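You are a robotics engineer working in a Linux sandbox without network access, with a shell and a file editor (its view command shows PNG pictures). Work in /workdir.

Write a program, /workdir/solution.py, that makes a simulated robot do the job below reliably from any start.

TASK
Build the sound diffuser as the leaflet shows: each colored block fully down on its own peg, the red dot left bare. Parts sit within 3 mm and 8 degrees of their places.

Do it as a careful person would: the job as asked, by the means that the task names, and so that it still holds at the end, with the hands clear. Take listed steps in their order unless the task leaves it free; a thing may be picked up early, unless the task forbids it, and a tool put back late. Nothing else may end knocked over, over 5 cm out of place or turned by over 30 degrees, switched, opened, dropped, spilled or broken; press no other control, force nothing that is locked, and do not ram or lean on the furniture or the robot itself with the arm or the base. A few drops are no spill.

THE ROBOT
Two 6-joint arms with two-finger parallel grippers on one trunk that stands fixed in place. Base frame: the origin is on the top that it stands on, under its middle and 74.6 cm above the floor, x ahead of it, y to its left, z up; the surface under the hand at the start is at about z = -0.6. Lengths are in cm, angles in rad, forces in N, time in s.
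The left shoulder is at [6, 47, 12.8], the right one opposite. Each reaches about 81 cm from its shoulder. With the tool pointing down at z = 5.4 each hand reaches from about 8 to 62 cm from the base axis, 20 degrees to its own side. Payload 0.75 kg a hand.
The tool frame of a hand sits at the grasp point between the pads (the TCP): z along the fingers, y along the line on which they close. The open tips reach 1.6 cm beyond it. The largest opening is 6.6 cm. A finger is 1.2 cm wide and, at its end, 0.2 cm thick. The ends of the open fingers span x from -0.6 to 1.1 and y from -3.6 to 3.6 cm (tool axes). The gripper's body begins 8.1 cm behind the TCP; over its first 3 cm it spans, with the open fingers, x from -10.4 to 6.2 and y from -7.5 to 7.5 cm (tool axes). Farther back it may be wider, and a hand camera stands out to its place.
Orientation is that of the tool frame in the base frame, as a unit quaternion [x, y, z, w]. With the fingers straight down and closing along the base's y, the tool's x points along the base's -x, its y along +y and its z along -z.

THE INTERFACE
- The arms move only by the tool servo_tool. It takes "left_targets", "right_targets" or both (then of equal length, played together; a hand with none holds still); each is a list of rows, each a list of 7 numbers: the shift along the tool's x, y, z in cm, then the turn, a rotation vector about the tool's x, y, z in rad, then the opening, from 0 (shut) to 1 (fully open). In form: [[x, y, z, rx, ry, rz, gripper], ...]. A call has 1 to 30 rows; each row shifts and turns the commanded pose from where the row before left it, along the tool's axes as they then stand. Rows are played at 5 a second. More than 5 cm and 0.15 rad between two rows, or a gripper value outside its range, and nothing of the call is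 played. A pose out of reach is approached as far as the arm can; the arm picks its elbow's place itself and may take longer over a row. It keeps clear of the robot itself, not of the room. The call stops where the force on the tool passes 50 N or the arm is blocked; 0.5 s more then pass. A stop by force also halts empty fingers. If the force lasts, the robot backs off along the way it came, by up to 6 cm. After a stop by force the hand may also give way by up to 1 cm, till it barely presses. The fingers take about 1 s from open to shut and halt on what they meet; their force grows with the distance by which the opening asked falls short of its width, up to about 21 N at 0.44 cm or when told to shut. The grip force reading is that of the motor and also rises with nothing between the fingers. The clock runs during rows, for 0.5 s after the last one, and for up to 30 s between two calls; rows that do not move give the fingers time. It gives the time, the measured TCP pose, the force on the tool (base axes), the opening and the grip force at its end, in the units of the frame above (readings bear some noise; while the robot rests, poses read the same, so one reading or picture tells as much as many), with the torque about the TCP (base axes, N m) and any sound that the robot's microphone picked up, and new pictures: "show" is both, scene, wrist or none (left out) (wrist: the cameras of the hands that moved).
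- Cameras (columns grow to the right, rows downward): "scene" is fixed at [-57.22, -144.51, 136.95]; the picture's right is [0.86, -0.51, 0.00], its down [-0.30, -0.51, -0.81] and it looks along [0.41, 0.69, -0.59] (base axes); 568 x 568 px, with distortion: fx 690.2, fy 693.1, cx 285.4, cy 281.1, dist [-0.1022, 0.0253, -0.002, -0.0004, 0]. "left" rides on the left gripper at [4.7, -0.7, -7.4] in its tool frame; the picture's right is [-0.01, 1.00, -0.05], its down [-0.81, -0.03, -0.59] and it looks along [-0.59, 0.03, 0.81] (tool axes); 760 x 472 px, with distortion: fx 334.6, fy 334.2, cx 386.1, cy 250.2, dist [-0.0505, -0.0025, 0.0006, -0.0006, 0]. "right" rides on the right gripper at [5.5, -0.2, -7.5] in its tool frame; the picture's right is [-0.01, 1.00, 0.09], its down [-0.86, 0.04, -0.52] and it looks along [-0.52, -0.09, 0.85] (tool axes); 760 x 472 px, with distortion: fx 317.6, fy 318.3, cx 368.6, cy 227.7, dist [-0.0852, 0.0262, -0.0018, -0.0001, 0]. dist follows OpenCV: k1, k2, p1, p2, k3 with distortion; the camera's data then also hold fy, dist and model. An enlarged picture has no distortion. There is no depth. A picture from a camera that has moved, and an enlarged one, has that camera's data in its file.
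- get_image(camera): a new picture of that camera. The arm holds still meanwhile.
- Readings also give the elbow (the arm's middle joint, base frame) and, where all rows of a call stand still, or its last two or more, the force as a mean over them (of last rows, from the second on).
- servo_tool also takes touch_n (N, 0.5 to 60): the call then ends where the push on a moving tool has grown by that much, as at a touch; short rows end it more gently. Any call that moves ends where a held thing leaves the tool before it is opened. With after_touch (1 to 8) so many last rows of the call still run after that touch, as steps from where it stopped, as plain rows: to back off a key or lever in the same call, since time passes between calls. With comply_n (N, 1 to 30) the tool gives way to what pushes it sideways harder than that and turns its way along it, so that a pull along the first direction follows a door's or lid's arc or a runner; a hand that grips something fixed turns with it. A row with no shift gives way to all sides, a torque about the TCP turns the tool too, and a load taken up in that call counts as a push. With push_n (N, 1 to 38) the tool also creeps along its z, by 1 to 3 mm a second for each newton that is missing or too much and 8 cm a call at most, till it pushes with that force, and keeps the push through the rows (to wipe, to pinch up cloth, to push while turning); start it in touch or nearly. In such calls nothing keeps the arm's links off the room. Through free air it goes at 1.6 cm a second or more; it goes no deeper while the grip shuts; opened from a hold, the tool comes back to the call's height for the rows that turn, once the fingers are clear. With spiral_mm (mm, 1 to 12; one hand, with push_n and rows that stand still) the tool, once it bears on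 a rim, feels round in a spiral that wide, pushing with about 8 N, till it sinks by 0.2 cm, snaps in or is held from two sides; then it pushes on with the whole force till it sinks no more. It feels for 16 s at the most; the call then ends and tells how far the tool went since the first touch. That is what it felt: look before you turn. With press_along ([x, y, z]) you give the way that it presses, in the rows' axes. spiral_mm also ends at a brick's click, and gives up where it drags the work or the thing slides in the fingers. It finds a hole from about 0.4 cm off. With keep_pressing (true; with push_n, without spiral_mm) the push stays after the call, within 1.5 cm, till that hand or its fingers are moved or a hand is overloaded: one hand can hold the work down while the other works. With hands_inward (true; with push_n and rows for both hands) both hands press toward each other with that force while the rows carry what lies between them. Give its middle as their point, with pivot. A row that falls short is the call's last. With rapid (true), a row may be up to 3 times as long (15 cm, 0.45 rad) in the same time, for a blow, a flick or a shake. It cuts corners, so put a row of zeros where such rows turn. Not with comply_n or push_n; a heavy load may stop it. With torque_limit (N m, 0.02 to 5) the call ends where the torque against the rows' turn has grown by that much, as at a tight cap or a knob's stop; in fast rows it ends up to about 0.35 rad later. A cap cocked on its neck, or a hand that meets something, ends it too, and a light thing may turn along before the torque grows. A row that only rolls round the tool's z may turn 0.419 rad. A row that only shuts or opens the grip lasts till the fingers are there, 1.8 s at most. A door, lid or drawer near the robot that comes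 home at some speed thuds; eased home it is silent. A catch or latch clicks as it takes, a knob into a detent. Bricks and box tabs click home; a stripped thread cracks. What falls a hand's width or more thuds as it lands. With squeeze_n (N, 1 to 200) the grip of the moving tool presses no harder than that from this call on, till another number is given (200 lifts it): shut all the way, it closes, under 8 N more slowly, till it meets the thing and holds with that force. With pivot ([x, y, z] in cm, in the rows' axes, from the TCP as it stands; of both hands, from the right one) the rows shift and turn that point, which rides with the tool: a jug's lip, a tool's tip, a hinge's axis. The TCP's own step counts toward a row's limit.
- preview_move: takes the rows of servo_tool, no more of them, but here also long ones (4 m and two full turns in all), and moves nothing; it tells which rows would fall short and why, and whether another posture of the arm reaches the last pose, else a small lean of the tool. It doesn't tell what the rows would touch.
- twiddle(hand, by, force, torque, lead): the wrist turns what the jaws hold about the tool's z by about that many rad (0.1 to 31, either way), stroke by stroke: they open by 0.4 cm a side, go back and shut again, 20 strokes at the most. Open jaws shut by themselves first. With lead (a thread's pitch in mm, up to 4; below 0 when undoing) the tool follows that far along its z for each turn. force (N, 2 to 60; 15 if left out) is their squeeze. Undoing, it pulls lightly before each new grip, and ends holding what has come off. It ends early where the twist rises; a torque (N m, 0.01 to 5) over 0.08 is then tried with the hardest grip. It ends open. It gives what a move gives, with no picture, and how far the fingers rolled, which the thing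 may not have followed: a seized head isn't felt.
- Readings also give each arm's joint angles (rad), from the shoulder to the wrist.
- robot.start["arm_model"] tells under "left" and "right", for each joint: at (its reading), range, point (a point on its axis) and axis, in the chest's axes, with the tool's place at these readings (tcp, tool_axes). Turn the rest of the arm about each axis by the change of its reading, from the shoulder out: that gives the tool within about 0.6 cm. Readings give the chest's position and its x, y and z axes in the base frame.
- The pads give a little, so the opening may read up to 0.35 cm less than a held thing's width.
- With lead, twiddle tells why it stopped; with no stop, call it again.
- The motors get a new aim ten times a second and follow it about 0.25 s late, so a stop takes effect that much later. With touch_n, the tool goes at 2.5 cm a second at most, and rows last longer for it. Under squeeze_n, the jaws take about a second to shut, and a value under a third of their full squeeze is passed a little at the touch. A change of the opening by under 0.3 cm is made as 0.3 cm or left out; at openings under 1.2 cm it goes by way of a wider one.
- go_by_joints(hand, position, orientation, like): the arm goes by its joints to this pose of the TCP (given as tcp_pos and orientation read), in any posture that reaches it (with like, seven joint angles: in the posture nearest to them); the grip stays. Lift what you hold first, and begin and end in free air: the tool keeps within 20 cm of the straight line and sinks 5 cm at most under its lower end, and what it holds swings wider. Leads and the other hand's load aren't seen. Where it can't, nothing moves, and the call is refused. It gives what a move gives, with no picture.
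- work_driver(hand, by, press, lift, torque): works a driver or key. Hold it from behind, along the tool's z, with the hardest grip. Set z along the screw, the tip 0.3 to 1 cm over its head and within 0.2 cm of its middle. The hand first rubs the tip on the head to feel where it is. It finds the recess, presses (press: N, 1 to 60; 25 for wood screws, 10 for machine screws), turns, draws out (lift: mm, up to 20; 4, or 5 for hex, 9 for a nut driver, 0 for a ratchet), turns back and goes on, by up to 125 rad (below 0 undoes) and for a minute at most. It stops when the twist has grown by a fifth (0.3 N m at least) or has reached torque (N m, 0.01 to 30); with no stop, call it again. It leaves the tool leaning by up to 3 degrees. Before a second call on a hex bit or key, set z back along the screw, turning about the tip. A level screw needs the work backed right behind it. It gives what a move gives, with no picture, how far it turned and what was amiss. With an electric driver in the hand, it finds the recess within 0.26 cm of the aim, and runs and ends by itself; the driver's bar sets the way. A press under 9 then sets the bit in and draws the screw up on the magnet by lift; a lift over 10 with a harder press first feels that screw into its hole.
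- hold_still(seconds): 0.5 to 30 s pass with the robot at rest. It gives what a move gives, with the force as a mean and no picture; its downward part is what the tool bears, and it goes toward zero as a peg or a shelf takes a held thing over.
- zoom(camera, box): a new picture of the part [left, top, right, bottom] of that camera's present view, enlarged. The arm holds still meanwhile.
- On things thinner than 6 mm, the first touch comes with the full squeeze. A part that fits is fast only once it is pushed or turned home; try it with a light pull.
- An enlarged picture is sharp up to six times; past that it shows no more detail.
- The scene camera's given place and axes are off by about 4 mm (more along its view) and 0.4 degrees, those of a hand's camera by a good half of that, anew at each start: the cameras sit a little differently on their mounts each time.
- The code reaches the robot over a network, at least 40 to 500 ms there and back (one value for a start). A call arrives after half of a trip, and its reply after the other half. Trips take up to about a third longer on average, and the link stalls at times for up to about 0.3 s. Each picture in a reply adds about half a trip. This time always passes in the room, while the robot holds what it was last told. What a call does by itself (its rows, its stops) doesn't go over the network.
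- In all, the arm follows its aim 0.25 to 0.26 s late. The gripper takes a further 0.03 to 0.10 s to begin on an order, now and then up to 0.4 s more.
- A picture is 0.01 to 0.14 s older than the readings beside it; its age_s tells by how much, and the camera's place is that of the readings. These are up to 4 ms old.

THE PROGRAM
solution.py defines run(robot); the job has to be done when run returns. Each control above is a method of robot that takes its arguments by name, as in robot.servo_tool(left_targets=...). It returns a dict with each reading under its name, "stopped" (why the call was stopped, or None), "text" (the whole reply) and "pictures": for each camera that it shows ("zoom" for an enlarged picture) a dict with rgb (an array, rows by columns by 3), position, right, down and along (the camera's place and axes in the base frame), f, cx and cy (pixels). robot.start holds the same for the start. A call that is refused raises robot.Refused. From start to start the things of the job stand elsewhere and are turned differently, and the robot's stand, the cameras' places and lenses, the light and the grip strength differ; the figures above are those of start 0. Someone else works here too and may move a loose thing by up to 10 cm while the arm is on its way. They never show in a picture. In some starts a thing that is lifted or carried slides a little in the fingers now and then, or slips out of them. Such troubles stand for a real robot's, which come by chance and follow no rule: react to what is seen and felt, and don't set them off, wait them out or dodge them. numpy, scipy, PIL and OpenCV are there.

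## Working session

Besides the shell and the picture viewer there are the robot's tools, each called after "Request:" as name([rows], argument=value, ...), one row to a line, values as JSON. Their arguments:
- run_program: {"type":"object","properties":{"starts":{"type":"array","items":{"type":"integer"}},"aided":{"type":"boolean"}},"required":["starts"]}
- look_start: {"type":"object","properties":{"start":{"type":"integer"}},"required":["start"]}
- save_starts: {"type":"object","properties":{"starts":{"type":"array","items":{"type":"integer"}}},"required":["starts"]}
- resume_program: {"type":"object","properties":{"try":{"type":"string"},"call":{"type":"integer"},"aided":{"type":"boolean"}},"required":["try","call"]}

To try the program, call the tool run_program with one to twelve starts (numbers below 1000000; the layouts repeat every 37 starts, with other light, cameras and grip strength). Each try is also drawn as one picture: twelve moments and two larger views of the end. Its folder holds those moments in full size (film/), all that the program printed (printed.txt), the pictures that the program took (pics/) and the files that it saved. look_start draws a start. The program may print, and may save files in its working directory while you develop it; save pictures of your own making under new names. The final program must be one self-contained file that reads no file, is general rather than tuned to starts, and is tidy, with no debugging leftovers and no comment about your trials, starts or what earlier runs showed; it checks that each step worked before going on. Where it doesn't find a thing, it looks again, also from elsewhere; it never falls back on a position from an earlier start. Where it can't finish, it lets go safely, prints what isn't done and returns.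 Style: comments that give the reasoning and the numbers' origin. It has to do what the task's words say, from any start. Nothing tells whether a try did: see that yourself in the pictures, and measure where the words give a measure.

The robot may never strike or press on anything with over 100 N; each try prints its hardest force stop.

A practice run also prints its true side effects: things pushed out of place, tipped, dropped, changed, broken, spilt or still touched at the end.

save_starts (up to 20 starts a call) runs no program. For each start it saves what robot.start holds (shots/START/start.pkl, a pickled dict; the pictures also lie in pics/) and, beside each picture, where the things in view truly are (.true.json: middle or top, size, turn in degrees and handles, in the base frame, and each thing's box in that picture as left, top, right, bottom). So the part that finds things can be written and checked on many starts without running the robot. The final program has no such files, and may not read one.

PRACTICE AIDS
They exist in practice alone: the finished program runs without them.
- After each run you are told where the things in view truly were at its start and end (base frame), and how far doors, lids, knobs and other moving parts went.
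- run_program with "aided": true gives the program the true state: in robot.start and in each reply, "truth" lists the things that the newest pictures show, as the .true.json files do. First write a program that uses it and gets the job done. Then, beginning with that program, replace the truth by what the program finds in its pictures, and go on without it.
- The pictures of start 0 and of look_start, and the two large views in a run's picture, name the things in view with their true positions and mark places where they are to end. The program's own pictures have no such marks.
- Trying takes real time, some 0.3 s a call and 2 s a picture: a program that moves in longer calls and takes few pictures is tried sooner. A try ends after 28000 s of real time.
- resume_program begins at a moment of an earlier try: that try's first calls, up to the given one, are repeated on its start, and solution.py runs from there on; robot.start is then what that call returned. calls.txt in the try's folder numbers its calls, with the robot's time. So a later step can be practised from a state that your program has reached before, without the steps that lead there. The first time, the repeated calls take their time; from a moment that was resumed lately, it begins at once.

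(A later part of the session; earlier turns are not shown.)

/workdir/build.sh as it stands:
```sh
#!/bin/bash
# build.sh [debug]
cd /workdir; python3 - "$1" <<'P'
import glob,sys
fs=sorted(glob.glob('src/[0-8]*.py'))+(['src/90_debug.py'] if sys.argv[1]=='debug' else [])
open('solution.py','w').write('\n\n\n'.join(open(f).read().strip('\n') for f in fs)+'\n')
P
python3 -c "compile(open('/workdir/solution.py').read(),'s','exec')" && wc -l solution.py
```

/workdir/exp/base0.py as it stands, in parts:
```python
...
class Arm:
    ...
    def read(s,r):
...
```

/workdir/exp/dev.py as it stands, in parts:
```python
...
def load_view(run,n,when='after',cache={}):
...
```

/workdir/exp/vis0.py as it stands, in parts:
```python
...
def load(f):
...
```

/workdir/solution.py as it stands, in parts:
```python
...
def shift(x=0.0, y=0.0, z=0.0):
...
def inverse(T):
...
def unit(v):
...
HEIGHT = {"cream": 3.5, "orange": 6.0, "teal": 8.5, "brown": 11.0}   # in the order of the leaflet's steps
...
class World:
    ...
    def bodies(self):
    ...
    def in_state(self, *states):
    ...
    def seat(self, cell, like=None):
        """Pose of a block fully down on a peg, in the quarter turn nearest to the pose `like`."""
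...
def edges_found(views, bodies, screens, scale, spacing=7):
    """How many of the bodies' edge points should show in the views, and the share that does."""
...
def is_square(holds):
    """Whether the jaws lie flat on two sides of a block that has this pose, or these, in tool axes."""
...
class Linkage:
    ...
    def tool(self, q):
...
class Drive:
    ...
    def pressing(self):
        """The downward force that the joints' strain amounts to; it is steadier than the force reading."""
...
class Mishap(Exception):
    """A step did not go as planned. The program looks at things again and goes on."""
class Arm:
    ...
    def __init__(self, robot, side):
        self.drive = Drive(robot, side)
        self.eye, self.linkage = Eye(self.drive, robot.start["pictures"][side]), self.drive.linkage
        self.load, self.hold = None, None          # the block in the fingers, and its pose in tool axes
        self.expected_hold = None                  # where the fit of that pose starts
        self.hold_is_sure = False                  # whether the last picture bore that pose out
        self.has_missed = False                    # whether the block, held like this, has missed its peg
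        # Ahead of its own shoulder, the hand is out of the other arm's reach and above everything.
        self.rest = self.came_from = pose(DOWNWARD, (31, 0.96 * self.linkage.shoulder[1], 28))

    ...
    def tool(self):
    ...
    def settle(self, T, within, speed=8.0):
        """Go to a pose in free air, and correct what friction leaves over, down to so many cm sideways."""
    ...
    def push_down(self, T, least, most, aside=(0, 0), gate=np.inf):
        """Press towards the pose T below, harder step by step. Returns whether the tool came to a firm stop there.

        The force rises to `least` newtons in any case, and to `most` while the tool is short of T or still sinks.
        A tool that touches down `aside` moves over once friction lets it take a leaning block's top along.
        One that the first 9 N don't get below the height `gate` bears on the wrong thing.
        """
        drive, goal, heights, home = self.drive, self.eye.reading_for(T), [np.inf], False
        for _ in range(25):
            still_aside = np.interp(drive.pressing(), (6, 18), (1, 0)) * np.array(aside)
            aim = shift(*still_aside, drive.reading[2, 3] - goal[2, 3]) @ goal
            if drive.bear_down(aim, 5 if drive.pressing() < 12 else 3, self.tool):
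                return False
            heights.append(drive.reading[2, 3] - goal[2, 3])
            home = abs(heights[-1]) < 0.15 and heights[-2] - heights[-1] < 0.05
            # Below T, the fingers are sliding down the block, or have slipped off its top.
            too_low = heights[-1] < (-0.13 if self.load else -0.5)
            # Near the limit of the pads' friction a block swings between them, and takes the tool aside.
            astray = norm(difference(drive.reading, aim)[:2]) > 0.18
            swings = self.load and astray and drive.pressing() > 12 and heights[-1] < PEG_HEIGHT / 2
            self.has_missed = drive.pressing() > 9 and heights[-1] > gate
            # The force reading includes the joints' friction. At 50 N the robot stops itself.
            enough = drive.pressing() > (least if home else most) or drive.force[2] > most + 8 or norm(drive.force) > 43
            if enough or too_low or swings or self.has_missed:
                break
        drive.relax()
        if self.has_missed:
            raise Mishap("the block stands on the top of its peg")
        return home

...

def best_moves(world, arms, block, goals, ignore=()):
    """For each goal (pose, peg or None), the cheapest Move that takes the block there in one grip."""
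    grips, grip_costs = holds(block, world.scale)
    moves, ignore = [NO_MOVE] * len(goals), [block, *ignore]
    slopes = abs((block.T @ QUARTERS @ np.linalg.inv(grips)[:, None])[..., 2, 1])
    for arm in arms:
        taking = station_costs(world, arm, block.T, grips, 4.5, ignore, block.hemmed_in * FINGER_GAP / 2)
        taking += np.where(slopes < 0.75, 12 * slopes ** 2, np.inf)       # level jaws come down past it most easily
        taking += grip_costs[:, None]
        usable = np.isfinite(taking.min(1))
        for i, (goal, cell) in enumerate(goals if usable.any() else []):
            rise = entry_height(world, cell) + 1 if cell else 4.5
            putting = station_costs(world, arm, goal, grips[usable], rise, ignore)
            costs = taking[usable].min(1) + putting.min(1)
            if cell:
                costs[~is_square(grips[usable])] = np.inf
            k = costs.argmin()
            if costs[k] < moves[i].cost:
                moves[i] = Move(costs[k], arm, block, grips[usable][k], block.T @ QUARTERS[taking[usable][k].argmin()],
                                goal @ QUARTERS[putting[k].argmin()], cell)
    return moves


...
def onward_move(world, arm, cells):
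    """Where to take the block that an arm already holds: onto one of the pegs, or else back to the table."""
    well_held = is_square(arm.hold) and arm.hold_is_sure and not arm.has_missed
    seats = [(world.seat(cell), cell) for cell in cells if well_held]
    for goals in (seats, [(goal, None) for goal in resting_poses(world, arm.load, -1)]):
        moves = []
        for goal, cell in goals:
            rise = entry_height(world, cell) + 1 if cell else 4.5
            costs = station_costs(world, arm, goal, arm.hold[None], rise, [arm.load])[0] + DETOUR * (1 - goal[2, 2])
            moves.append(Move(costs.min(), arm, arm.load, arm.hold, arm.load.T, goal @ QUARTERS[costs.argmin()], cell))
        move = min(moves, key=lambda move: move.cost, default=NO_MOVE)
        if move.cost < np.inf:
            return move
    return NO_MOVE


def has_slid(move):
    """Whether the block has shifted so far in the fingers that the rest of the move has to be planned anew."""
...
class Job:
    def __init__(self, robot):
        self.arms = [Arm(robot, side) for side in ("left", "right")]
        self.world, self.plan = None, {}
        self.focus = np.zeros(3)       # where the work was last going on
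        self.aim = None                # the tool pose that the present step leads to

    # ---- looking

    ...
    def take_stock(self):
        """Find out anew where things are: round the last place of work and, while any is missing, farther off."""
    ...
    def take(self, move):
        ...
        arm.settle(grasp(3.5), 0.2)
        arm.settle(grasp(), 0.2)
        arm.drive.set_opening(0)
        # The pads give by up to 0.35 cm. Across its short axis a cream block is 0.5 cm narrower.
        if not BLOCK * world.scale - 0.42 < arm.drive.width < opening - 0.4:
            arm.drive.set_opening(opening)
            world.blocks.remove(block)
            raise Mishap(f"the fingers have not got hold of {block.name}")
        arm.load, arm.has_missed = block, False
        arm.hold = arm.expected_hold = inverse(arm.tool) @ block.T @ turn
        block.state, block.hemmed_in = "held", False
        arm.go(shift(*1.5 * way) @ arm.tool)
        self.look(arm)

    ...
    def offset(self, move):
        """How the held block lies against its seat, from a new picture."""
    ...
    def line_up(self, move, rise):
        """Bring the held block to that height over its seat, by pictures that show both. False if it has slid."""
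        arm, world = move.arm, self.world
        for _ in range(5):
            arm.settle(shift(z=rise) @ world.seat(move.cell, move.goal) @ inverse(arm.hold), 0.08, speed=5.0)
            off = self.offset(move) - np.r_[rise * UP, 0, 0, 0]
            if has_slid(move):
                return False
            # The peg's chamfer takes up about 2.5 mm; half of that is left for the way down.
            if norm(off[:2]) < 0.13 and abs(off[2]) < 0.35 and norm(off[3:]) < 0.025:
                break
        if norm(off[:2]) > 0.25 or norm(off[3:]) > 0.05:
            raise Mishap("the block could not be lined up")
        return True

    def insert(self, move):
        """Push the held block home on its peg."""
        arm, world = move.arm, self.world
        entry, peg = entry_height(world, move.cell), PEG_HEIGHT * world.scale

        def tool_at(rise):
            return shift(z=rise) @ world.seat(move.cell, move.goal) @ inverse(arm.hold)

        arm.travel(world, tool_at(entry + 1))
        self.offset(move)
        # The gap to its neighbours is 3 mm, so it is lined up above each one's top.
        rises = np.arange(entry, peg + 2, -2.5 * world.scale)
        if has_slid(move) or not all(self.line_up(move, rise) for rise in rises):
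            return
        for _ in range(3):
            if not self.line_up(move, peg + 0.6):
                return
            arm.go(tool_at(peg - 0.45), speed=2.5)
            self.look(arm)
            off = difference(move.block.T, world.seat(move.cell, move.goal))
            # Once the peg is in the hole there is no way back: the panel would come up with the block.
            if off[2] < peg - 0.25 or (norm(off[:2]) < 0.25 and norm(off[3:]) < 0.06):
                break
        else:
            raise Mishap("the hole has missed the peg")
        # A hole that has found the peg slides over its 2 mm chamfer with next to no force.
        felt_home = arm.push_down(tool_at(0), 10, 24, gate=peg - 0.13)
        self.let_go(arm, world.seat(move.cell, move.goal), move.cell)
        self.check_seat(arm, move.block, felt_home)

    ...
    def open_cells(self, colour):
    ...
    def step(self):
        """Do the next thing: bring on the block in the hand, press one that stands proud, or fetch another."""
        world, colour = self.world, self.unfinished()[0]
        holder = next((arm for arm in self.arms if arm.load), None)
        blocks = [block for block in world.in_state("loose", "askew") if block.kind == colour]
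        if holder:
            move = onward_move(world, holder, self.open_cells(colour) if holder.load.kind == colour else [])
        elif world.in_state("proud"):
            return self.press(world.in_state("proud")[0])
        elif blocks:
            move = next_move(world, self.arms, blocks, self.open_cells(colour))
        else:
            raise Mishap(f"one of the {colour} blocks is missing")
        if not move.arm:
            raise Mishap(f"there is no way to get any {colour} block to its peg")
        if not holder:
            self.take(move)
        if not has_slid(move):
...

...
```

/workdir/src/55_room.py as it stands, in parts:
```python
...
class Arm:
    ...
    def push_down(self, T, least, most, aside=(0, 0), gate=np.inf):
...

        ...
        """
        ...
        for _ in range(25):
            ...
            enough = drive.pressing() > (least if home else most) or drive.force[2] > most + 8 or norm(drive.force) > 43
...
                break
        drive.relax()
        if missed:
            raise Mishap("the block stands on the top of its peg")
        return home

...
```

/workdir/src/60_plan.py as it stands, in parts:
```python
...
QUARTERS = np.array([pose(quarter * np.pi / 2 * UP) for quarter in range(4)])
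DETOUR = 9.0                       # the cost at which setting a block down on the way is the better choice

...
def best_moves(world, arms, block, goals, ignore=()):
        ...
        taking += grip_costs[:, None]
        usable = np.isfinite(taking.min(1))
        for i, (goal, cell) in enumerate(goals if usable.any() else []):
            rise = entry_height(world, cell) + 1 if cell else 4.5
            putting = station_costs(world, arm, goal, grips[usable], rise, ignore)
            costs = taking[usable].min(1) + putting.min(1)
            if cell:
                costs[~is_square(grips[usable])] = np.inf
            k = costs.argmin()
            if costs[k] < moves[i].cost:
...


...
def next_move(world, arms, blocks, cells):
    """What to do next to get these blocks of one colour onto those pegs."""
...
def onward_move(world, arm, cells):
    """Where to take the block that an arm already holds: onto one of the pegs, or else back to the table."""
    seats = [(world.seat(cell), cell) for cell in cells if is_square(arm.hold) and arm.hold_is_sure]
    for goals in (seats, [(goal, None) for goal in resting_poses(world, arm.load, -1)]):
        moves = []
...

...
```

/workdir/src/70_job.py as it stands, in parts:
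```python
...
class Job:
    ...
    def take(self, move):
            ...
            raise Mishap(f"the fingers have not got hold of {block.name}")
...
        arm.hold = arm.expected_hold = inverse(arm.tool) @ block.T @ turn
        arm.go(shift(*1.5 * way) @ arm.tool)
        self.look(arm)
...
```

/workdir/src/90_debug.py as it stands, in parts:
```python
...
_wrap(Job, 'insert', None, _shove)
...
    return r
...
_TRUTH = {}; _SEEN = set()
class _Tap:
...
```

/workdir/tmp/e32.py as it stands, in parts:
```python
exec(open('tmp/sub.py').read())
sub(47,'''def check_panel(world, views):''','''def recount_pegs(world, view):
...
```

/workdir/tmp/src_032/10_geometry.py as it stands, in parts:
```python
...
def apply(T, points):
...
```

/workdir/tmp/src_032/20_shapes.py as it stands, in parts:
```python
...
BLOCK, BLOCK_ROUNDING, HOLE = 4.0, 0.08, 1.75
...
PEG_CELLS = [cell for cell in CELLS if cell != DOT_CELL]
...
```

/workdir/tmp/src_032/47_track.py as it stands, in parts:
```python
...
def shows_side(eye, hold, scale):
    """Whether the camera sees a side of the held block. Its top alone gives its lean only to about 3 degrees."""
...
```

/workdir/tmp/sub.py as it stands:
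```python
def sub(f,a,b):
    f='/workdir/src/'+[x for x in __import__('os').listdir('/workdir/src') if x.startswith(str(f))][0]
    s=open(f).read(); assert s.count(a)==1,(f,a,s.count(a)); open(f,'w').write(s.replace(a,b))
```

```bash
cd /workdir && cat runs/034_start2062/printed.txt | head -30; ls runs/034_start2062; ls runs/034_start2059; cat src/35_fit.py
```

```text
Looking again: the cream block is not where it was
Looking again: the arm was held up
Looking again: the arm was held up
Looking again: the arm was held up
Looking again: the arm was held up
Looking again: the arm was held up
Looking again: the arm was held up
Looking again: the arm was held up
Looking again: the arm was held up
Looking again: the arm was held up
Looking again: the arm was held up
Looking again: the arm was held up
Looking again: the arm was held up
Not finished: the arm was held up
Not every brown block is down on its peg.
calls.txt
film
film.png
pics
printed.txt
solution.py
calls.txt
film
film.png
pics
printed.txt
solution.py
# ---------------------------------------------------------------- fitting models to edges

def unhidden(view, points, bodies, scale):
    """Which points show in the view: inside the picture, beside the fingers and behind none of the bodies."""
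    shown = ~view.misses(points, view.index(view.project(points)))
    for body in bodies:
        back = inverse(body.T)
        origin = apply(back, view.camera[:3, 3])
        rays = apply(back, points[shown])[:, None] - origin + 1e-9
        centres, halves = body.shape.boxes[:, 0] * scale - origin, body.shape.boxes[:, 1] * scale - 0.09
        a, b = (centres - halves) / rays, (centres + halves) / rays
        enter, leave = np.minimum(a, b).max(2), np.maximum(a, b).min(2)
        shown[shown] = ~((enter < leave) & (enter < 1) & (leave > 0)).any(1)
    return shown


def visible_edges(view, bodies, screens, scale, spacing=7):
    """Points on the bodies' edges, some pixels apart, that the screens don't hide.

    Returns for each its body's number, its place, its pixel and the edge's direction in the picture.
    """
    parts = []
    for number, body in enumerate(bodies):
        shape = body.shape
        ends = view.project(apply(body.T, shape.edges[:, :2] * scale))
        counts = np.clip(norm(ends[:, 0] - ends[:, 1], axis=1) / spacing, 0, 50).astype(int)
        points, runs, first, second = shape.sample(counts)
        sight = points * scale - apply(inverse(body.T), view.camera[:3, 3])
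        shown, outline = facing(sight, first, second)
        # A rounded edge shows where the line of sight grazes it, or else midway between its faces.
        graze = unit(np.cross(runs, sight))
        graze *= np.sign((graze * (first + second)).sum(1, keepdims=True))
        points = points + shape.rounding * (np.where(outline[:, None], graze, unit(first + second)) - first - second)
        points, runs = apply(body.T, points[shown] * scale), runs[shown] @ body.T[:3, :3].T
        parts.append((np.full(len(points), number), points, runs))
    owners, points, runs = (np.concatenate(part) for part in zip(*parts))
    shown = unhidden(view, points, screens, scale)
    pixels = view.project(points[shown])
    return owners[shown], points[shown], pixels, unit(view.project((points + 0.01 * runs)[shown]) - pixels)


def edge_equations(view, bodies, screens, scale, reach):
    """Weighted linear equations slope . (shift of a point) = offset, that would bring model edges onto seen ones."""
    owners, points, pixels, tangents = visible_edges(view, bodies, screens, scale)
    offsets, normals = view.nearest_edges(pixels, tangents, reach)
    slopes = np.stack([((view.project(points + 1e-3 * d) - pixels) * normals).sum(1) / 1e-3 for d in np.eye(3)], 1)
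    found = ~np.isnan(offsets)
    # Cauchy weights keep stray edges out. Neighbouring errors are alike, so each counts as a whole pixel.
    weights = 1 / np.hypot(1, offsets[found] * 4 / reach)
    return owners[found], points[found], slopes[found] * weights[:, None], offsets[found] * weights


def about(points, slopes, pivots):
    """The equations' slopes for a shift and a turn about the pivots."""
    return np.hstack([slopes, np.cross(points - pivots, slopes)])


def fit_body(views, body, screens, scale, slack, reaches=(4, 3, 2, 2), anchor=None):
    """Move one body, by about its slack (cm, rad) at its anchor or middle, until its edges lie on the pictures'."""
    start, centre = body.T, pose(at=body.shape.edges[:, :2].mean((0, 1)) * scale if anchor is None else anchor)
    for reach in reaches:
        parts = [edge_equations(view, [body], screens, scale, reach) for view in views]
        _, points, slopes, offsets = (np.concatenate(part) for part in zip(*parts))
        middle = body.T @ centre
        step = np.linalg.lstsq(np.vstack([about(points, slopes, middle[:3, 3]), np.diag(1 / np.array(slack))]),
                               np.r_[offsets, difference(start @ centre, middle) / slack], rcond=None)[0]
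        body.T = moved(middle, step) @ inverse(centre)


# How far (cm, rad) a body may lie from where it is expected. A seated block has the play of its hole.
SLACK = {"loose": np.array([0.15, 0.15, 0.003, 3e-4, 3e-4, 0.03]),
         "seated": np.array([0.05, 0.05, 0.01, 0.002, 0.002, 0.03]),
         "askew": np.array([0.5, 0.5, 0.5, 0.1, 0.1, 0.1]),
         "panel": np.array([0.1, 0.1, 0.003, 1e-4, 1e-4, 0.006])}


def adjust(world, views, reaches, surveying=False):
    """Fit the views' poses and the things' places together; when surveying, also the kit's size and the table.

    Returns for each eye its views and the covariance of their poses.
    """
    bodies = world.landmarks()
    starts, first = [body.T for body in bodies], 6 * len(views)
    size = first + 6 * len(bodies) + 1
    groups = {}
    for i, view in enumerate(views):
        groups.setdefault(view.eye, []).append(i)
    groups = {eye: ([views[i] for i in own], (6 * np.c_[own] + np.arange(6)).ravel()) for eye, own in groups.items()}
    for reach in reaches:
        normal, pull = np.zeros((size, size)), np.zeros(size)
        origins = np.array([body.T[:3, 3] for body in bodies])
        for i, view in enumerate(views):
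            owners, points, slopes, offsets = edge_equations(view, bodies, world.bodies(), world.scale, reach)
            J = np.zeros((len(owners), size))
            J[:, 6 * i:6 * i + 6] = -about(points, slopes, view.tool[:3, 3])
            np.put_along_axis(J, first + 6 * owners[:, None] + np.arange(6), about(points, slopes, origins[owners]), 1)
            J[:, -1] = (slopes * (points - origins[owners])).sum(1) / world.scale
            normal, pull = normal + J.T @ J, pull + J.T @ offsets
        for eye, (own, columns) in groups.items():
            _, mean, covariance = eye.expect(own)
            weight = np.linalg.inv(covariance)
            normal[np.ix_(columns, columns)] += weight
            pull[columns] += weight @ (mean - np.concatenate([difference(v.tool, v.reading) for v in own]))
        for i, (body, start) in enumerate(zip(bodies, starts)):
            J = np.zeros((6, size))
            J[:, first + 6 * i:first + 6 * i + 6] = np.eye(6)
            slack, expected = SLACK[body.state].copy(), start
            if body is world.panel:
                slack = np.array([3, 3, 1, 1e-4, 1e-4, 0.2]) if surveying else SLACK["panel"]
            elif body.state == "seated":     # it rides on the panel
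                expected = world.seat(body.cell, body.T)
                J[:, first:first + 6] = -np.eye(6)
                J[:3, first + 5] = -np.cross(UP, origins[i] - origins[0])
            elif surveying:                  # it stands on the same table as the panel
                slack[[0, 1, 5]], expected = (3, 3, 0.3), shift(z=world.table - starts[0][2, 3]) @ start
                J[2, first + 2] = -1
            J /= slack[:, None]
            normal, pull = normal + J.T @ J, pull + J.T @ (difference(expected, body.T) / slack)
        normal[-1, -1] += 1e2 if surveying else 1e14
        step = np.linalg.solve(normal, pull)
        for view, own in zip(views, step[:first].reshape(-1, 6)):
            view.tool = moved(view.tool, own)
        for body, own in zip(bodies, step[first:-1].reshape(-1, 6)):
            body.T = moved(body.T, own)
        world.scale += step[-1]
    covariance = np.linalg.inv(normal)
    return {eye: (own, covariance[np.ix_(columns, columns)]) for eye, (own, columns) in groups.items()}


def align(world, view, doubt):
    """Coarse search, `doubt` times as wide as the eye expects, for the pose that the known things were seen from."""
    _, mean, covariance = view.eye.expect([view])
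    view.tool = moved(view.reading, mean)
    _, points, _, tangents = visible_edges(view, world.landmarks(), world.bodies(), world.scale, spacing=12)
    covariance = doubt ** 2 * (covariance + np.diag((Eye.LOCAL / 2) ** 2))
    weight = np.linalg.inv(covariance)

    def merit(steps, blur):
        match = view.edge_match(view.project(displaced(points, steps, view.tool[:3, 3])), tangents, blur)
        return match.sum(1) - ((steps @ weight) * steps).sum(1)

    if len(points) > 15:
        view.tool = moved(view.tool, climb(merit, covariance, (8, 5, 3.5, 2.5, 1.5)))


def edges_found(views, bodies, screens, scale, spacing=7):
    """How many of the bodies' edge points should show in the views, and the share that does."""
    found = []
    for view in views:
        _, _, pixels, tangents = visible_edges(view, bodies, screens, scale, spacing)
        offsets, _ = view.nearest_edges(pixels, tangents, 2)
        found.extend((abs(offsets) < 1.2) & (view.edge_match(pixels, tangents, 2) > 0.3))
    return len(found), sum(found) / max(len(found), 1)


def evidence(view, body, screens, scale):
    """What edges_found() gives for one body in one view, and the share of its spots that have their colour."""
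    spots = apply(body.T, body.shape.spot_places[:, 0] * scale)
    normals = body.shape.spot_places[:, 1] @ body.T[:3, :3].T
    shown = ((unit(spots - view.camera[:3, 3]) * normals).sum(1) < -0.15) & unhidden(view, spots, screens, scale)
    right = view.classes[(body.shape.spot_colours[shown], *view.index(view.project(spots[shown])))]
    return *edges_found([view], [body], screens, scale), right.mean() if len(right) > 3 else np.nan
```

```bash
cd /workdir && diff -r src tmp/src_032 && echo same; cp solution.py tmp/solution_032.py; python3 - <<'P'
exec(open('tmp/sub.py').read())
# A: a failed insertion is followed by a set-down and an empty-handed look
sub(55,"""        self.has_missed = False                    # whether the block, held like this, has missed its peg
""","")
sub(55,"""            self.has_missed = drive.pressing() > 9 and heights[-1] > gate
""","""            missed = drive.pressing() > 9 and heights[-1] > gate
""")
sub(55,"""            if enough or too_low or swings or self.has_missed:""","""            if enough or too_low or swings or missed:""")
sub(55,"""        if self.has_missed:
""","""        if missed:
""")
sub(60,"""    well_held = is_square(arm.hold) and arm.hold_is_sure and not arm.has_missed
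    seats = [(world.seat(cell), cell) for cell in cells if well_held]
""","""    seats = [(world.seat(cell), cell) for cell in cells if is_square(arm.hold) and arm.hold_is_sure]
""")
sub(70,"""        self.aim = None                # the tool pose that the present step leads to
""","""        self.aim = None                # the tool pose that the present step leads to
        self.snag = None               # a seat that a block has gone down towards without getting there
""")
sub(70,"""        arm.load, arm.has_missed = block, False
        arm.hold = arm.expected_hold = inverse(arm.tool) @ block.T @ turn
        block.state, block.hemmed_in = "held", False
""","""        arm.load, block.state, block.hemmed_in = block, "held", False
        arm.hold = arm.expected_hold = inverse(arm.tool) @ block.T @ turn
""")
sub(70,"""        self.offset(move)
        # The gap to its neighbours is 3 mm, so it is lined up above each one's top.
        rises = np.arange(entry, peg + 2, -2.5 * world.scale)
        if has_slid(move) or not all(self.line_up(move, rise) for rise in rises):
            return
        for _ in range(3):
            if not self.line_up(move, peg + 0.6):
                return
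""","""        self.offset(move)
        # The gap to its neighbours is 3 mm, so it is lined up above each one's top.
        rises = np.arange(entry, peg + 2, -2.5 * world.scale)
        if has_slid(move) or not all(self.line_up(move, rise) for rise in rises):
            return
        for _ in range(3):
            if not self.line_up(move, peg + 0.6):
                return
""")
sub(70,"""            raise Mishap("the block could not be lined up")
        return True
""","""            raise Mishap("the block could not be lined up")
        self.snag = world.seat(move.cell)
        return True
""")
sub(70,"""        felt_home = arm.push_down(tool_at(0), 10, 24, gate=peg - 0.13)
""","""        felt_home = arm.push_down(tool_at(0), 10, 24, gate=peg - 0.13)
        self.snag = None
""")
sub(70,"""        if holder:
            move = onward_move(world, holder, self.open_cells(colour) if holder.load.kind == colour else [])
        elif world.in_state("proud"):
""","""        if holder:
            # A block that has snagged may have tilted a neighbour, and hides it. So it goes back to the table first.
            due = holder.load.kind == colour and self.snag is None
            move = onward_move(world, holder, self.open_cells(colour) if due else [])
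        elif self.snag is not None:
            self.focus, self.snag = self.snag[:3, 3], None
            return self.take_stock()
        elif world.in_state("proud"):
""")
# debug injection: a wrong hold that brings the block down on a neighbour's top
sub(90,"""_TRUTH = {}; _SEEN = set()""","""_CATCH = 0.0
_lu, _NC = Job.line_up, [0]
def _dline(job, m, rise):
    r = _lu(job, m, rise); w = job.world
    near = [b for b in w.in_state('seated') if abs(np.subtract(b.cell, m.cell)).sum() == 1 and abs(HEIGHT[b.kind] * w.scale + 0.8 - rise) < 0.3]
    if r and near and not w.setbacks and _RND.random() < _CATCH:
        b = near[_RND.integers(len(near))]; d = unit(b.T[:3, 3] - w.seat(m.cell)[:3, 3]) * _RND.uniform(0.35, 0.7)
        m.arm.hold = inverse(m.arm.tool) @ shift(*-d) @ m.arm.tool @ m.arm.hold
        m.arm.settle(shift(z=rise) @ w.seat(m.cell, m.goal) @ inverse(m.arm.hold), 0.08, speed=5.0)
        log('TESTCATCH', b.kind, b.cell, d @ m.arm.tool[:3, :3])
    return r
Job.line_up = _dline
_rs = Job.recheck_seats
def _drs(job, views):
    w = job.world; log('  seats', *['%s%d%d:%d/%.2f' % (b.kind[0], *b.cell, *edges_found(views, [b], w.bodies(), w.scale)) for b in w.in_state('seated')])
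    _rs(job, views)
    t = _TRUTH.get(views[-1].n) or []
    log('  true tilts', [(x['name'][:6], x['tilt'], x['centre']) for x in t if 'block' in x['name'] and x.get('tilt', 0) > 1])
Job.recheck_seats = _drs
_TRUTH = {}; _SEEN = set()""")
P
grep -n "has_missed" src/*.py; python3 tmp/holderr.py
```

```text
same
brown -3 0.1 177 left 0.8 lean 30.0 rms [1.34 0.6 ] max [4.73 1.9 ]
brown 0.1 0.6 43 left 0.6 lean 40.0 rms [0.49 0.77] max [1.55 1.77]
brown 0.6 1.1 61 left 0.9 lean 10.0 rms [0.35 0.79] max [0.76 1.84]
brown 1.1 2 162 left 0.9 lean 10.0 rms [0.48 0.5 ] max [1.53 1.49]
brown 2 3.5 73 left 0.9 lean 0.0 rms [0.45 0.46] max [1.11 1.24]
teal -3 0.1 190 left 0.6 lean 30.0 rms [1.06 0.55] max [3.78 1.68]
teal 0.1 0.6 31 left 0.7 lean 10.0 rms [0.61 0.47] max [1.4  1.15]
teal 0.6 1.1 53 left 0.7 lean 10.0 rms [0.61 0.44] max [1.69 0.98]
teal 1.1 2 85 left 0.7 lean 10.0 rms [0.44 0.38] max [1.18 1.11]
teal 2 3.5 30 left 1.0 lean 0.0 rms [0.46 0.56] max [0.89 1.28]
teal 3.5 20 15 left 0.4 lean -20.0 rms [0.72 0.43] max [1.35 0.76]
```

```bash
cd /workdir && cat exp/dev.py; grep -n "shows_side" src/*.py; cat src/10_geometry.py | sed -n 1,53p
```

```text
import glob,pickle,json,time,sys
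for f in sorted(glob.glob('/workdir/src/[0-8]*.py')): exec(compile(open(f).read(),f,'exec'))
np.set_printoptions(precision=2,suppress=True,linewidth=170)
def truth(st):
    th={}
    for c in ['scene','left','right']:
        for t in json.load(open(f'/workdir/shots/{st%37}/pics/000_{c}.true.json'))['things']: th[(t['name'],tuple(t['centre']))]=t
    th=[t for t in th.values() if 'block' in t['name'] or 'panel' in t['name']];p=[t for t in th if 'panel' in t['name']][0]
    w=World();s=w.scale=p['size'][0]/19.8;z0=np.mean([t['centre'][2]-HEIGHT[t['name'].split()[0]]*s/2 for t in th if t is not p])
    w.panel=Body('panel',pose((0,0,np.radians(p['yaw'])),(*p['centre'][:2],z0)));w.blocks=[Body(t['name'].split()[0],pose((0,0,np.radians(t['yaw'])),(*t['centre'][:2],z0))) for t in th if t is not p]
    return w
class Fake:
    def __init__(s,start): s.start=start
def load_survey(st):
    L=pickle.load(open(f'/workdir/runs/008_start{st}/log.pkl','rb'));r=Fake(L[0]);V=[]
    for h in('left','right'):
        d=Drive(r,h);e=Eye(d,L[0]['pictures'][h]);own=[]
        for rep in L[1:]:
            if h in rep['pictures']: d._read(rep);own.append(View(rep['pictures'][h],d.reading,d.width,e))
        e.set_up(own)
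        for v in own: v.prepare()
        V+=own
    return V
def draw(v,bodies,scale,z=1):
    im=cv2.resize(v.image[...,::-1].astype(np.uint8),None,fx=z,fy=z)
    if bodies:
        for p in visible_edges(v,bodies,bodies,scale,4)[2]: cv2.circle(im,tuple(np.round((p+.5)*z-.5).astype(int)),1 if z>1 else 0,(0,255,0),-1)
    return im
def mont(ims,nc,f='/workdir/tmp/a.png',W=1800):
    ims=ims+[ims[0]*0]*(-len(ims)%nc);M=np.vstack([np.hstack(ims[i:i+nc]) for i in range(0,len(ims),nc)])
    if M.shape[1]>W: M=cv2.resize(M,None,fx=W/M.shape[1],fy=W/M.shape[1],interpolation=cv2.INTER_AREA)
    cv2.imwrite(f,M)
def mapped(st):
    """views with fitted poses and the true world brought into the fitted frame"""
    import os
    V=load_survey(st);f=f'/workdir/tmp/map{st}.pkl'
    if not os.path.exists(f):
        w,_=map_table(V)
        pickle.dump((w.scale,[(b.kind,b.T) for b in w.bodies()],[v.tool for v in V]),open(f,'wb'))
    s,B,T=pickle.load(open(f,'rb'));w=World();w.scale=s;B=[Body(*b) for b in B];w.panel,w.blocks=B[0],B[1:]
    for v,t in zip(V,T): v.tool=t
    return w,V
def load_run(run):
    R,S,P=pickle.load(open(f'/workdir/runs/{run}/rec.pkl','rb'));S=dict(S,pictures=P);r=Fake(S)
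    return R,{h:Arm(r,h) for h in('left','right')}
def load_view(run,n,when='after',cache={}):
    if run not in cache: cache[run]=load_run(run)
    R,A=cache[run];r=R[n];a=A[r['side']];e=a.eye;k=r if 'mount' in r else [x for x in R if 'mount' in x and x['side']==r['side']][0]
    e.mount,e.white=k['mount'],k['white'];e.state,e.covariance,e.offsets,e.posture=k['eye']
    v=View(dict(r['meta'],rgb=cv2.imread(f'/workdir/runs/{run}/v{n:03d}.jpg')[...,::-1]),r['reading'],r['opening'],e);v.prepare();v.rec=r;v.arm=a
    if when=='after' and 'tool' in r: v.tool=r['tool']
    w=World();w.scale=k['scale'];B=[]
    for kind,T,state,cell in k[when]: b=Body(kind,T,state);b.cell=cell;B.append(b)
    w.panel,w.blocks=B[0],B[1:];w.fixtures,w.clutter=pickle.load(open(f'/workdir/runs/{run}/room.pkl','rb'));w.clutter=w.clutter.astype(float)
    return w,v
src/47_track.py:28:def shows_side(eye, hold, scale):
src/70_job.py:67:                if shows_side(arm.eye, hold, self.world.scale) or slid_by(arm.expected_hold, hold, 0.2):
# ---------------------------------------------------------------- poses (4 x 4 matrices)

UP = np.array([0.0, 0.0, 1.0])
DOWNWARD = np.diag([-1.0, 1.0, -1.0])     # the tool's axes with the fingers straight down


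def pose(turn=(0, 0, 0), at=(0, 0, 0)):
    """Pose from a rotation (matrix or vector) and a position."""
    T = np.eye(4)
    turn = np.asarray(turn, float)
    T[:3, :3] = turn if turn.ndim == 2 else cv2.Rodrigues(turn)[0]
    T[:3, 3] = at
    return T


def shift(x=0.0, y=0.0, z=0.0):
    return pose(at=(x, y, z))


def inverse(T):
    return pose(T[:3, :3].T, -T[:3, :3].T @ T[:3, 3])


def apply(T, points):
    return np.asarray(points) @ T[:3, :3].T + T[:3, 3]


def difference(A, B):
    """Shift and rotation vector, in the outer axes, that lead from pose B to pose A."""
    return np.r_[A[:3, 3] - B[:3, 3], Rotation.from_matrix(A[:3, :3] @ B[:3, :3].T).as_rotvec()]


def moved(T, step):
    """The pose T after a step as difference() gives it."""
    return pose(pose(step[3:])[:3, :3] @ T[:3, :3], T[:3, 3] + step[:3])


def yaw_of(T):
    return np.arctan2(T[1, 0], T[0, 0])


def wrap(angle, period=2 * np.pi):
    return (angle + period / 2) % period - period / 2


def unit(v):
    return v / (norm(v, axis=-1, keepdims=True) + 1e-12)


def box_distance(points, T, half):
    """Distance to a box with that pose and those half sizes; negative inside."""
    beyond = abs(apply(inverse(T), points)) - half
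    return norm(np.maximum(beyond, 0), axis=-1) + np.minimum(beyond.max(-1), 0)
```

```bash
cd /workdir && python3 - <<'P'
exec(open('tmp/sub.py').read())
sub(47,'''def shows_side(eye, hold, scale):
    """Whether the camera sees a side of the held block. Its top alone gives its lean only to about 3 degrees."""
    return abs(apply(inverse(hold), eye.mount[:3, 3])[0]) > BLOCK * scale / 2 + 0.15
''','''def side_shown(eye, holds, scale):
    """How far the camera stands out beyond a side of the held block. Its top alone gives its lean only to 3 degrees."""
    return abs((np.linalg.inv(holds) @ eye.mount)[..., 0, 3]) - BLOCK * scale / 2
''')
sub(70,"if shows_side(arm.eye, hold, self.world.scale) or slid_by","if side_shown(arm.eye, hold, self.world.scale) > 0.15 or slid_by")
sub(60,'''            if cell:
                costs[~is_square(grips[usable])] = np.inf
''','''            if cell:
                costs += np.where(is_square(grips), unseen, np.inf)[usable]
''')
sub(60,'''        usable = np.isfinite(taking.min(1))
''','''        usable = np.isfinite(taking.min(1))
        # The taller the block, the farther a lean that the camera can't see puts its foot off the gap.
        unseen = np.interp(side_shown(arm.eye, grips, world.scale), (0, 0.4, 1.2), (UNSEEN, UNSEEN / 4, 0)) * (HEIGHT[block.kind] / 11) ** 2
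''')
sub(60,"DETOUR = 9.0 ","UNSEEN = 4.0\nDETOUR = 9.0 ")
P
cat > tmp/leans.py <<'P'
exec(open('/workdir/exp/dev.py').read())
import re,collections
runs=sorted(glob.glob('runs/02[5689]_*')+glob.glob('runs/031_*'))[int(sys.argv[1])::2]
for d in runs:
    run=d[5:];n=None;out=[]
    for l in open(d+'/trace.txt'):
        m=re.match(r'v(\d+) ',l)
        if m: n=int(m[1])
        if l.startswith('MOVE') and l.split()[2] in('brown','teal') and l.split()[3]=='loose':
            kind=l.split()[2];w,v=load_view(run,n);R,A=load_view.__defaults__[1][run]
            for h,a in A.items():
                k=[x for x in R if 'mount' in x and x['side']==h]
                if k: k=k[-1];a.eye.mount=k['mount'];a.eye.state,a.eye.covariance,a.eye.offsets,a.eye.posture=k['eye']
            filled=[b.cell for b in w.in_state('seated','proud')]
            for b in w.in_state('proud'): b.state='seated'
            cells=[c for c in PEG_CELLS if 'CBOTTOBCOTCB.CTO'[4*c[0]+c[1]]==kind[0].upper() and c not in filled]
            B=[b for b in w.in_state('loose','askew') if b.kind==kind];r=[]
            if not B: continue
            for UNSEEN in (0,4,8):
                m=next_move(w,list(A.values()),B,cells)
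                r.append('%s%d/%.1f/c%.0f%s'%(m.arm.drive.side[0],round(np.degrees(np.arctan2(m.hold[0,2],-m.hold[2,2]))),side_shown(m.arm.eye,m.hold,w.scale),m.cost,'' if m.cell else 'D') if m.arm else '-')
                if UNSEEN==0 and m.arm and side_shown(m.arm.eye,m.hold,w.scale)>.4: break
            if len(r)>1: out.append(kind[0]+':'+' '.join(r))
    print(run,' | '.join(out),flush=True)
P
(timeout 550 python3 tmp/leans.py 0 > tmp/l0.txt 2>&1 & timeout 550 python3 tmp/leans.py 1 > tmp/l1.txt 2>&1; wait); cat tmp/l0.txt tmp/l1.txt
```

```text
025_start1002 t:l20/-1.3/c0 l0/2.0/c1 l0/2.0/c1 | t:l10/0.4/c0 l0/2.0/c1 l0/2.0/c1 | t:l10/0.4/c1 l10/0.4/c1 l0/2.0/c2 | b:l10/0.4/c0 l0/2.0/c0 l0/2.0/c0 | b:l10/0.4/c0 l0/2.0/c0 l0/2.0/c0
025_start1062 t:l20/-0.5/c0 l-20/5.5/c2 r50/1.6/c2 | t:l20/-0.5/c2 r50/1.6/c2 r50/1.6/c2 | t:l40/0.2/c8 r10/1.2/c1D r10/1.2/c1D | b:l20/-0.5/c0 l10/1.2/c1 l10/1.2/c1 | b:l40/0.2/c21 l40/0.2/c24 l-40/7.3/c25
025_start1092 t:r20/-0.4/c0 r10/1.3/c0 r10/1.3/c0 | t:r20/-0.4/c3 r20/-0.4/c5 r20/-0.4/c8 | b:l40/0.1/c1 r50/1.4/c2 r50/1.4/c2
025_start27 t:r30/-1.8/c4 r30/-1.8/c6 l50/1.3/c8 | t:l40/-0.4/c7 l50/1.3/c8 l50/1.3/c8 | b:l40/-0.4/c3 l50/1.3/c4 l50/1.3/c4
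026_start1110 t:l20/-0.5/c4 l-20/5.5/c6 l-20/5.5/c6 | t:r20/-0.5/c4 r-20/5.6/c6 r-20/5.6/c6 | b:l20/-0.5/c1 l10/1.2/c1 l10/1.2/c1 | b:r40/0.0/c1 l10/1.2/c1 l10/1.2/c1
026_start1118 t:r20/-0.8/c1 l10/1.1/c0 l10/1.1/c0 | t:r30/-1.8/c9 r10/0.8/c5D r10/0.8/c5D | b:l40/-0.2/c1 l-40/7.3/c4 l-40/7.3/c4 | b:l20/-0.6/c2 l-20/5.5/c5 l-20/5.5/c5
026_start1123 t:r20/-0.9/c2 l50/1.9/c2 l50/1.9/c2 | t:l30/-1.5/c5 l50/1.9/c5 l50/1.9/c5
026_start1130 t:r30/-2.0/c2 l50/1.3/c3 l50/1.3/c3 | t:r30/-2.0/c3 r-30/6.5/c4 r-30/6.5/c4 | b:r20/-0.3/c6D r50/1.4/c12 r50/1.4/c12
028_start1115 t:l30/-1.5/c9 l30/-1.5/c5D l30/-1.5/c6D | b:l30/-1.5/c1 l-20/5.3/c3 l-20/5.3/c3
028_start1130 t:r30/-2.0/c2 r-30/6.5/c3 r-30/6.5/c3 | t:r40/-0.3/c3 r-30/6.5/c4 r-30/6.5/c4 | t:r30/-2.0/c6 r-30/6.5/c8 r-30/6.5/c8 | b:l20/-0.2/c0 l-20/5.6/c3 l-20/5.6/c3 | b:r20/-0.3/c1D r20/-0.3/c1D r20/-0.3/c1D
028_start1133 t:l20/-0.6/c0 l10/1.1/c1 l10/1.1/c1 | b:l30/-1.7/c2 l-30/6.5/c3 l-30/6.5/c3 | b:r40/0.3/c8 r40/0.3/c10 r-40/7.2/c10
029_start1102 t:l30/-1.4/c6 l-30/6.2/c7 l-30/6.2/c7
029_start1106 t:l30/-2.0/c5 l-30/6.5/c7 l-30/6.5/c7 | t:r20/-0.6/c2D r20/-0.6/c2D r20/-0.6/c2D | b:l40/-0.3/c2 l50/1.4/c2 l50/1.4/c2
029_start1130 t:r30/-2.0/c2 r-30/6.5/c4 r-30/6.5/c4 | t:r20/-0.3/c3 r-30/6.5/c4 r-30/6.5/c4 | b:l20/-0.2/c0 l-20/5.6/c3 l-20/5.6/c3 | b:r20/-0.3/c1D r20/-0.3/c1D r20/-0.3/c1D
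031_start1301 t:l30/-1.3/c7 l40/0.3/c2D l40/0.3/c2D | b:l30/-1.3/c6 l-30/5.8/c8 l-30/5.8/c8
031_start1315 t:r30/-2.0/c3 r50/1.5/c5 r50/1.5/c5 | t:r30/-2.0/c5 r-30/7.0/c8 r-30/7.0/c8 | b:l20/-0.4/c0 l10/1.3/c2 l10/1.3/c2 | b:l20/-0.4/c0 l10/1.3/c1 l10/1.3/c1
031_start1329 t:r20/-0.5/c3 r20/-0.5/c5 r-20/5.6/c4 | b:r40/0.3/c2 r50/2.0/c2 r50/2.0/c2
025_start1052 t:l20/-0.5/c0 r10/1.0/c0 r10/1.0/c0 | b:r30/-1.4/c1 r50/2.0/c2 r50/2.0/c2 | b:r30/-1.4/c2 r-30/6.5/c3 r-30/6.5/c3
025_start1079 t:l30/-1.1/c2 l40/0.6/c3 l40/0.6/c3 | b:l30/-1.1/c1 l50/2.3/c2 l50/2.3/c2 | b:l20/-1.1/c4 l-20/5.0/c6 l-20/5.0/c6
025_start22 b:r40/0.0/c6D r40/0.0/c8D r40/0.0/c8D
025_start36 t:l20/-1.1/c0 l0/2.3/c1 l0/2.3/c1 | b:l20/-1.1/c1 l10/0.6/c2 l0/2.3/c2 | b:r20/-0.9/c1D r20/-0.9/c1D r20/-0.9/c1D
026_start1115 t:l30/-1.5/c4 l-30/6.4/c6 l-30/6.4/c6 | b:l20/-0.7/c0 l10/1.0/c1 l10/1.0/c2
026_start1119 b:r20/-0.4/c0 r10/1.2/c1 r10/1.2/c1
026_start1127 t:r20/-0.4/c0 r-20/5.5/c3 r-20/5.5/c3 | t:r20/-0.4/c7D r20/-0.4/c7D r20/-0.4/c7D | b:l20/-0.4/c0 l10/1.4/c1 l10/1.4/c1
026_start1131 t:l20/-0.4/c1 l10/1.3/c1 l10/1.3/c1 | t:l20/-0.4/c1 l10/1.3/c1 l10/1.3/c1 | b:r20/-1.0/c0 l10/1.3/c0 l10/1.3/c0
028_start1127 t:r20/-0.4/c1 r-20/5.5/c3 r-20/5.5/c3 | t:r20/-0.4/c7D r20/-0.4/c7D r20/-0.4/c7D | b:l20/-0.4/c0 l10/1.4/c1 l10/1.4/c1
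028_start1131 t:l20/-0.4/c1 l10/1.3/c1 l10/1.3/c1 | t:r20/-1.0/c1D r20/-1.0/c1D r20/-1.0/c1D
028_start1135 t:r40/-0.1/c6 r50/1.6/c6 r50/1.6/c6 | b:r30/-1.7/c1 r50/1.6/c2 r50/1.6/c2
029_start1103 t:l20/-0.1/c1 l10/1.6/c2 l10/1.6/c2 | t:r30/-1.5/c3 r50/1.5/c4 r50/1.5/c4 | b:l20/-0.1/c1 l50/1.5/c2 l50/1.5/c2 | b:r30/-1.5/c2 r-40/6.2/c5 r-40/6.2/c5
029_start1107 t:r30/-1.4/c1 r20/-0.6/c5 r20/-0.6/c7 | b:r40/0.4/c2 r50/2.0/c2 r50/2.0/c2
029_start1135 t:r40/-0.1/c6 r50/1.6/c6 r50/1.6/c6 | b:r40/-0.1/c1 r50/1.6/c2 r50/1.6/c2
031_start1308 t:l30/-1.6/c2 l50/1.7/c4 l50/1.7/c4
031_start1322 t:l20/-0.4/c0 l10/1.2/c1 l10/1.2/c1 | t:r30/-1.7/c3 r30/-1.7/c6 l50/1.4/c8 | t:l40/-0.2/c7 l50/1.4/c7 l50/1.4/c7 | b:l40/-0.2/c4 l50/1.4/c4 l50/1.4/c4
031_start1336 t:r20/0.0/c0 l10/1.2/c0 l10/1.2/c0 | t:l20/-0.5/c1 l10/1.2/c0 l10/1.2/c0 | t:l30/-1.8/c2 l-30/6.5/c4 l-30/6.5/c4
```

```bash
cd /workdir && python3 - <<'P'
exec(open('tmp/sub.py').read())
sub(60,"(0, 0.4, 1.2), (UNSEEN, UNSEEN / 4, 0))","(0, 0.4, 1.2, 3, 5), (UNSEEN, UNSEEN / 4, 0, 0, UNSEEN))")
P
sed -i 's/for UNSEEN in (0,4,8)/for UNSEEN in (0,4)/' tmp/leans.py
(timeout 550 python3 tmp/leans.py 0 > tmp/l0.txt 2>&1 & timeout 550 python3 tmp/leans.py 1 > tmp/l1.txt 2>&1; wait); cat tmp/l0.txt tmp/l1.txt | python3 -c "
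import sys,re,collections
c=collections.Counter()
for l in sys.stdin:
    for m in re.finditer(r'([tb]):[lr](-?\d+)/(\S+?)/c\d+(D?) [lr](-?\d+)/(\S+?)/c\d+(D?)',l):
        if m[4] and m[7]: continue
        c[m[1],m[2]+m[4],m[5]+m[7]]+=1
for k in sorted(c): print(*k,c[k],end='; ')
"
```

```text
b 10 0 2; b 20 10 11; b 20 20 1; b 20 50 3; b 20D 50 1; b 30 10 1; b 30 10D 1; b 30 30 1; b 30 40 1; b 30 50 4; b 40 10 1; b 40 40 3; b 40 50 7; t 10 0 1; t 10 10 1; t 20 0 2; t 20 10 12; t 20 20 6; t 20 50 3; t 30 10 1; t 30 10D 1; t 30 30 8; t 30 30D 1; t 30 40 1; t 30 40D 1; t 30 50 8; t 40 10D 1; t 40 50 5; 
```

```bash
cd /workdir && python3 - <<'P'
exec(open('tmp/sub.py').read())
sub(60,"UNSEEN = 4.0\n","")
sub(60,'''        # The taller the block, the farther a lean that the camera can't see puts its foot off the gap.
        unseen = np.interp(side_shown(arm.eye, grips, world.scale), (0, 0.4, 1.2, 3, 5), (UNSEEN, UNSEEN / 4, 0, 0, UNSEEN)) * (HEIGHT[block.kind] / 11) ** 2
''','')
sub(60,"costs += np.where(is_square(grips), unseen, np.inf)[usable]","costs += entry_costs(arm, block, grips[usable], world.scale)")
sub(60,'''def best_moves(world''','''def entry_costs(arm, block, grips, scale):
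    """What it costs to take a block down between others with each grip. The camera should stand just beside it.

    The taller the block, the farther an unseen lean puts its foot off. From far beside it, little of the panel shows.
    """
    unseen = np.interp(side_shown(arm.eye, grips, scale), (0, 0.4, 1.2, 3, 5), (4, 1, 0, 0, 4))
    return np.where(is_square(grips), unseen * (HEIGHT[block.kind] / HEIGHT["brown"]) ** 2, np.inf)


def best_moves(world''')
P
./build.sh debug && sed -i 's/^_CATCH = 0.0/_CATCH = 0.5/' solution.py && grep -n "^_CATCH" solution.py
```

```text
2515 solution.py
2478:_CATCH = 0.5
```

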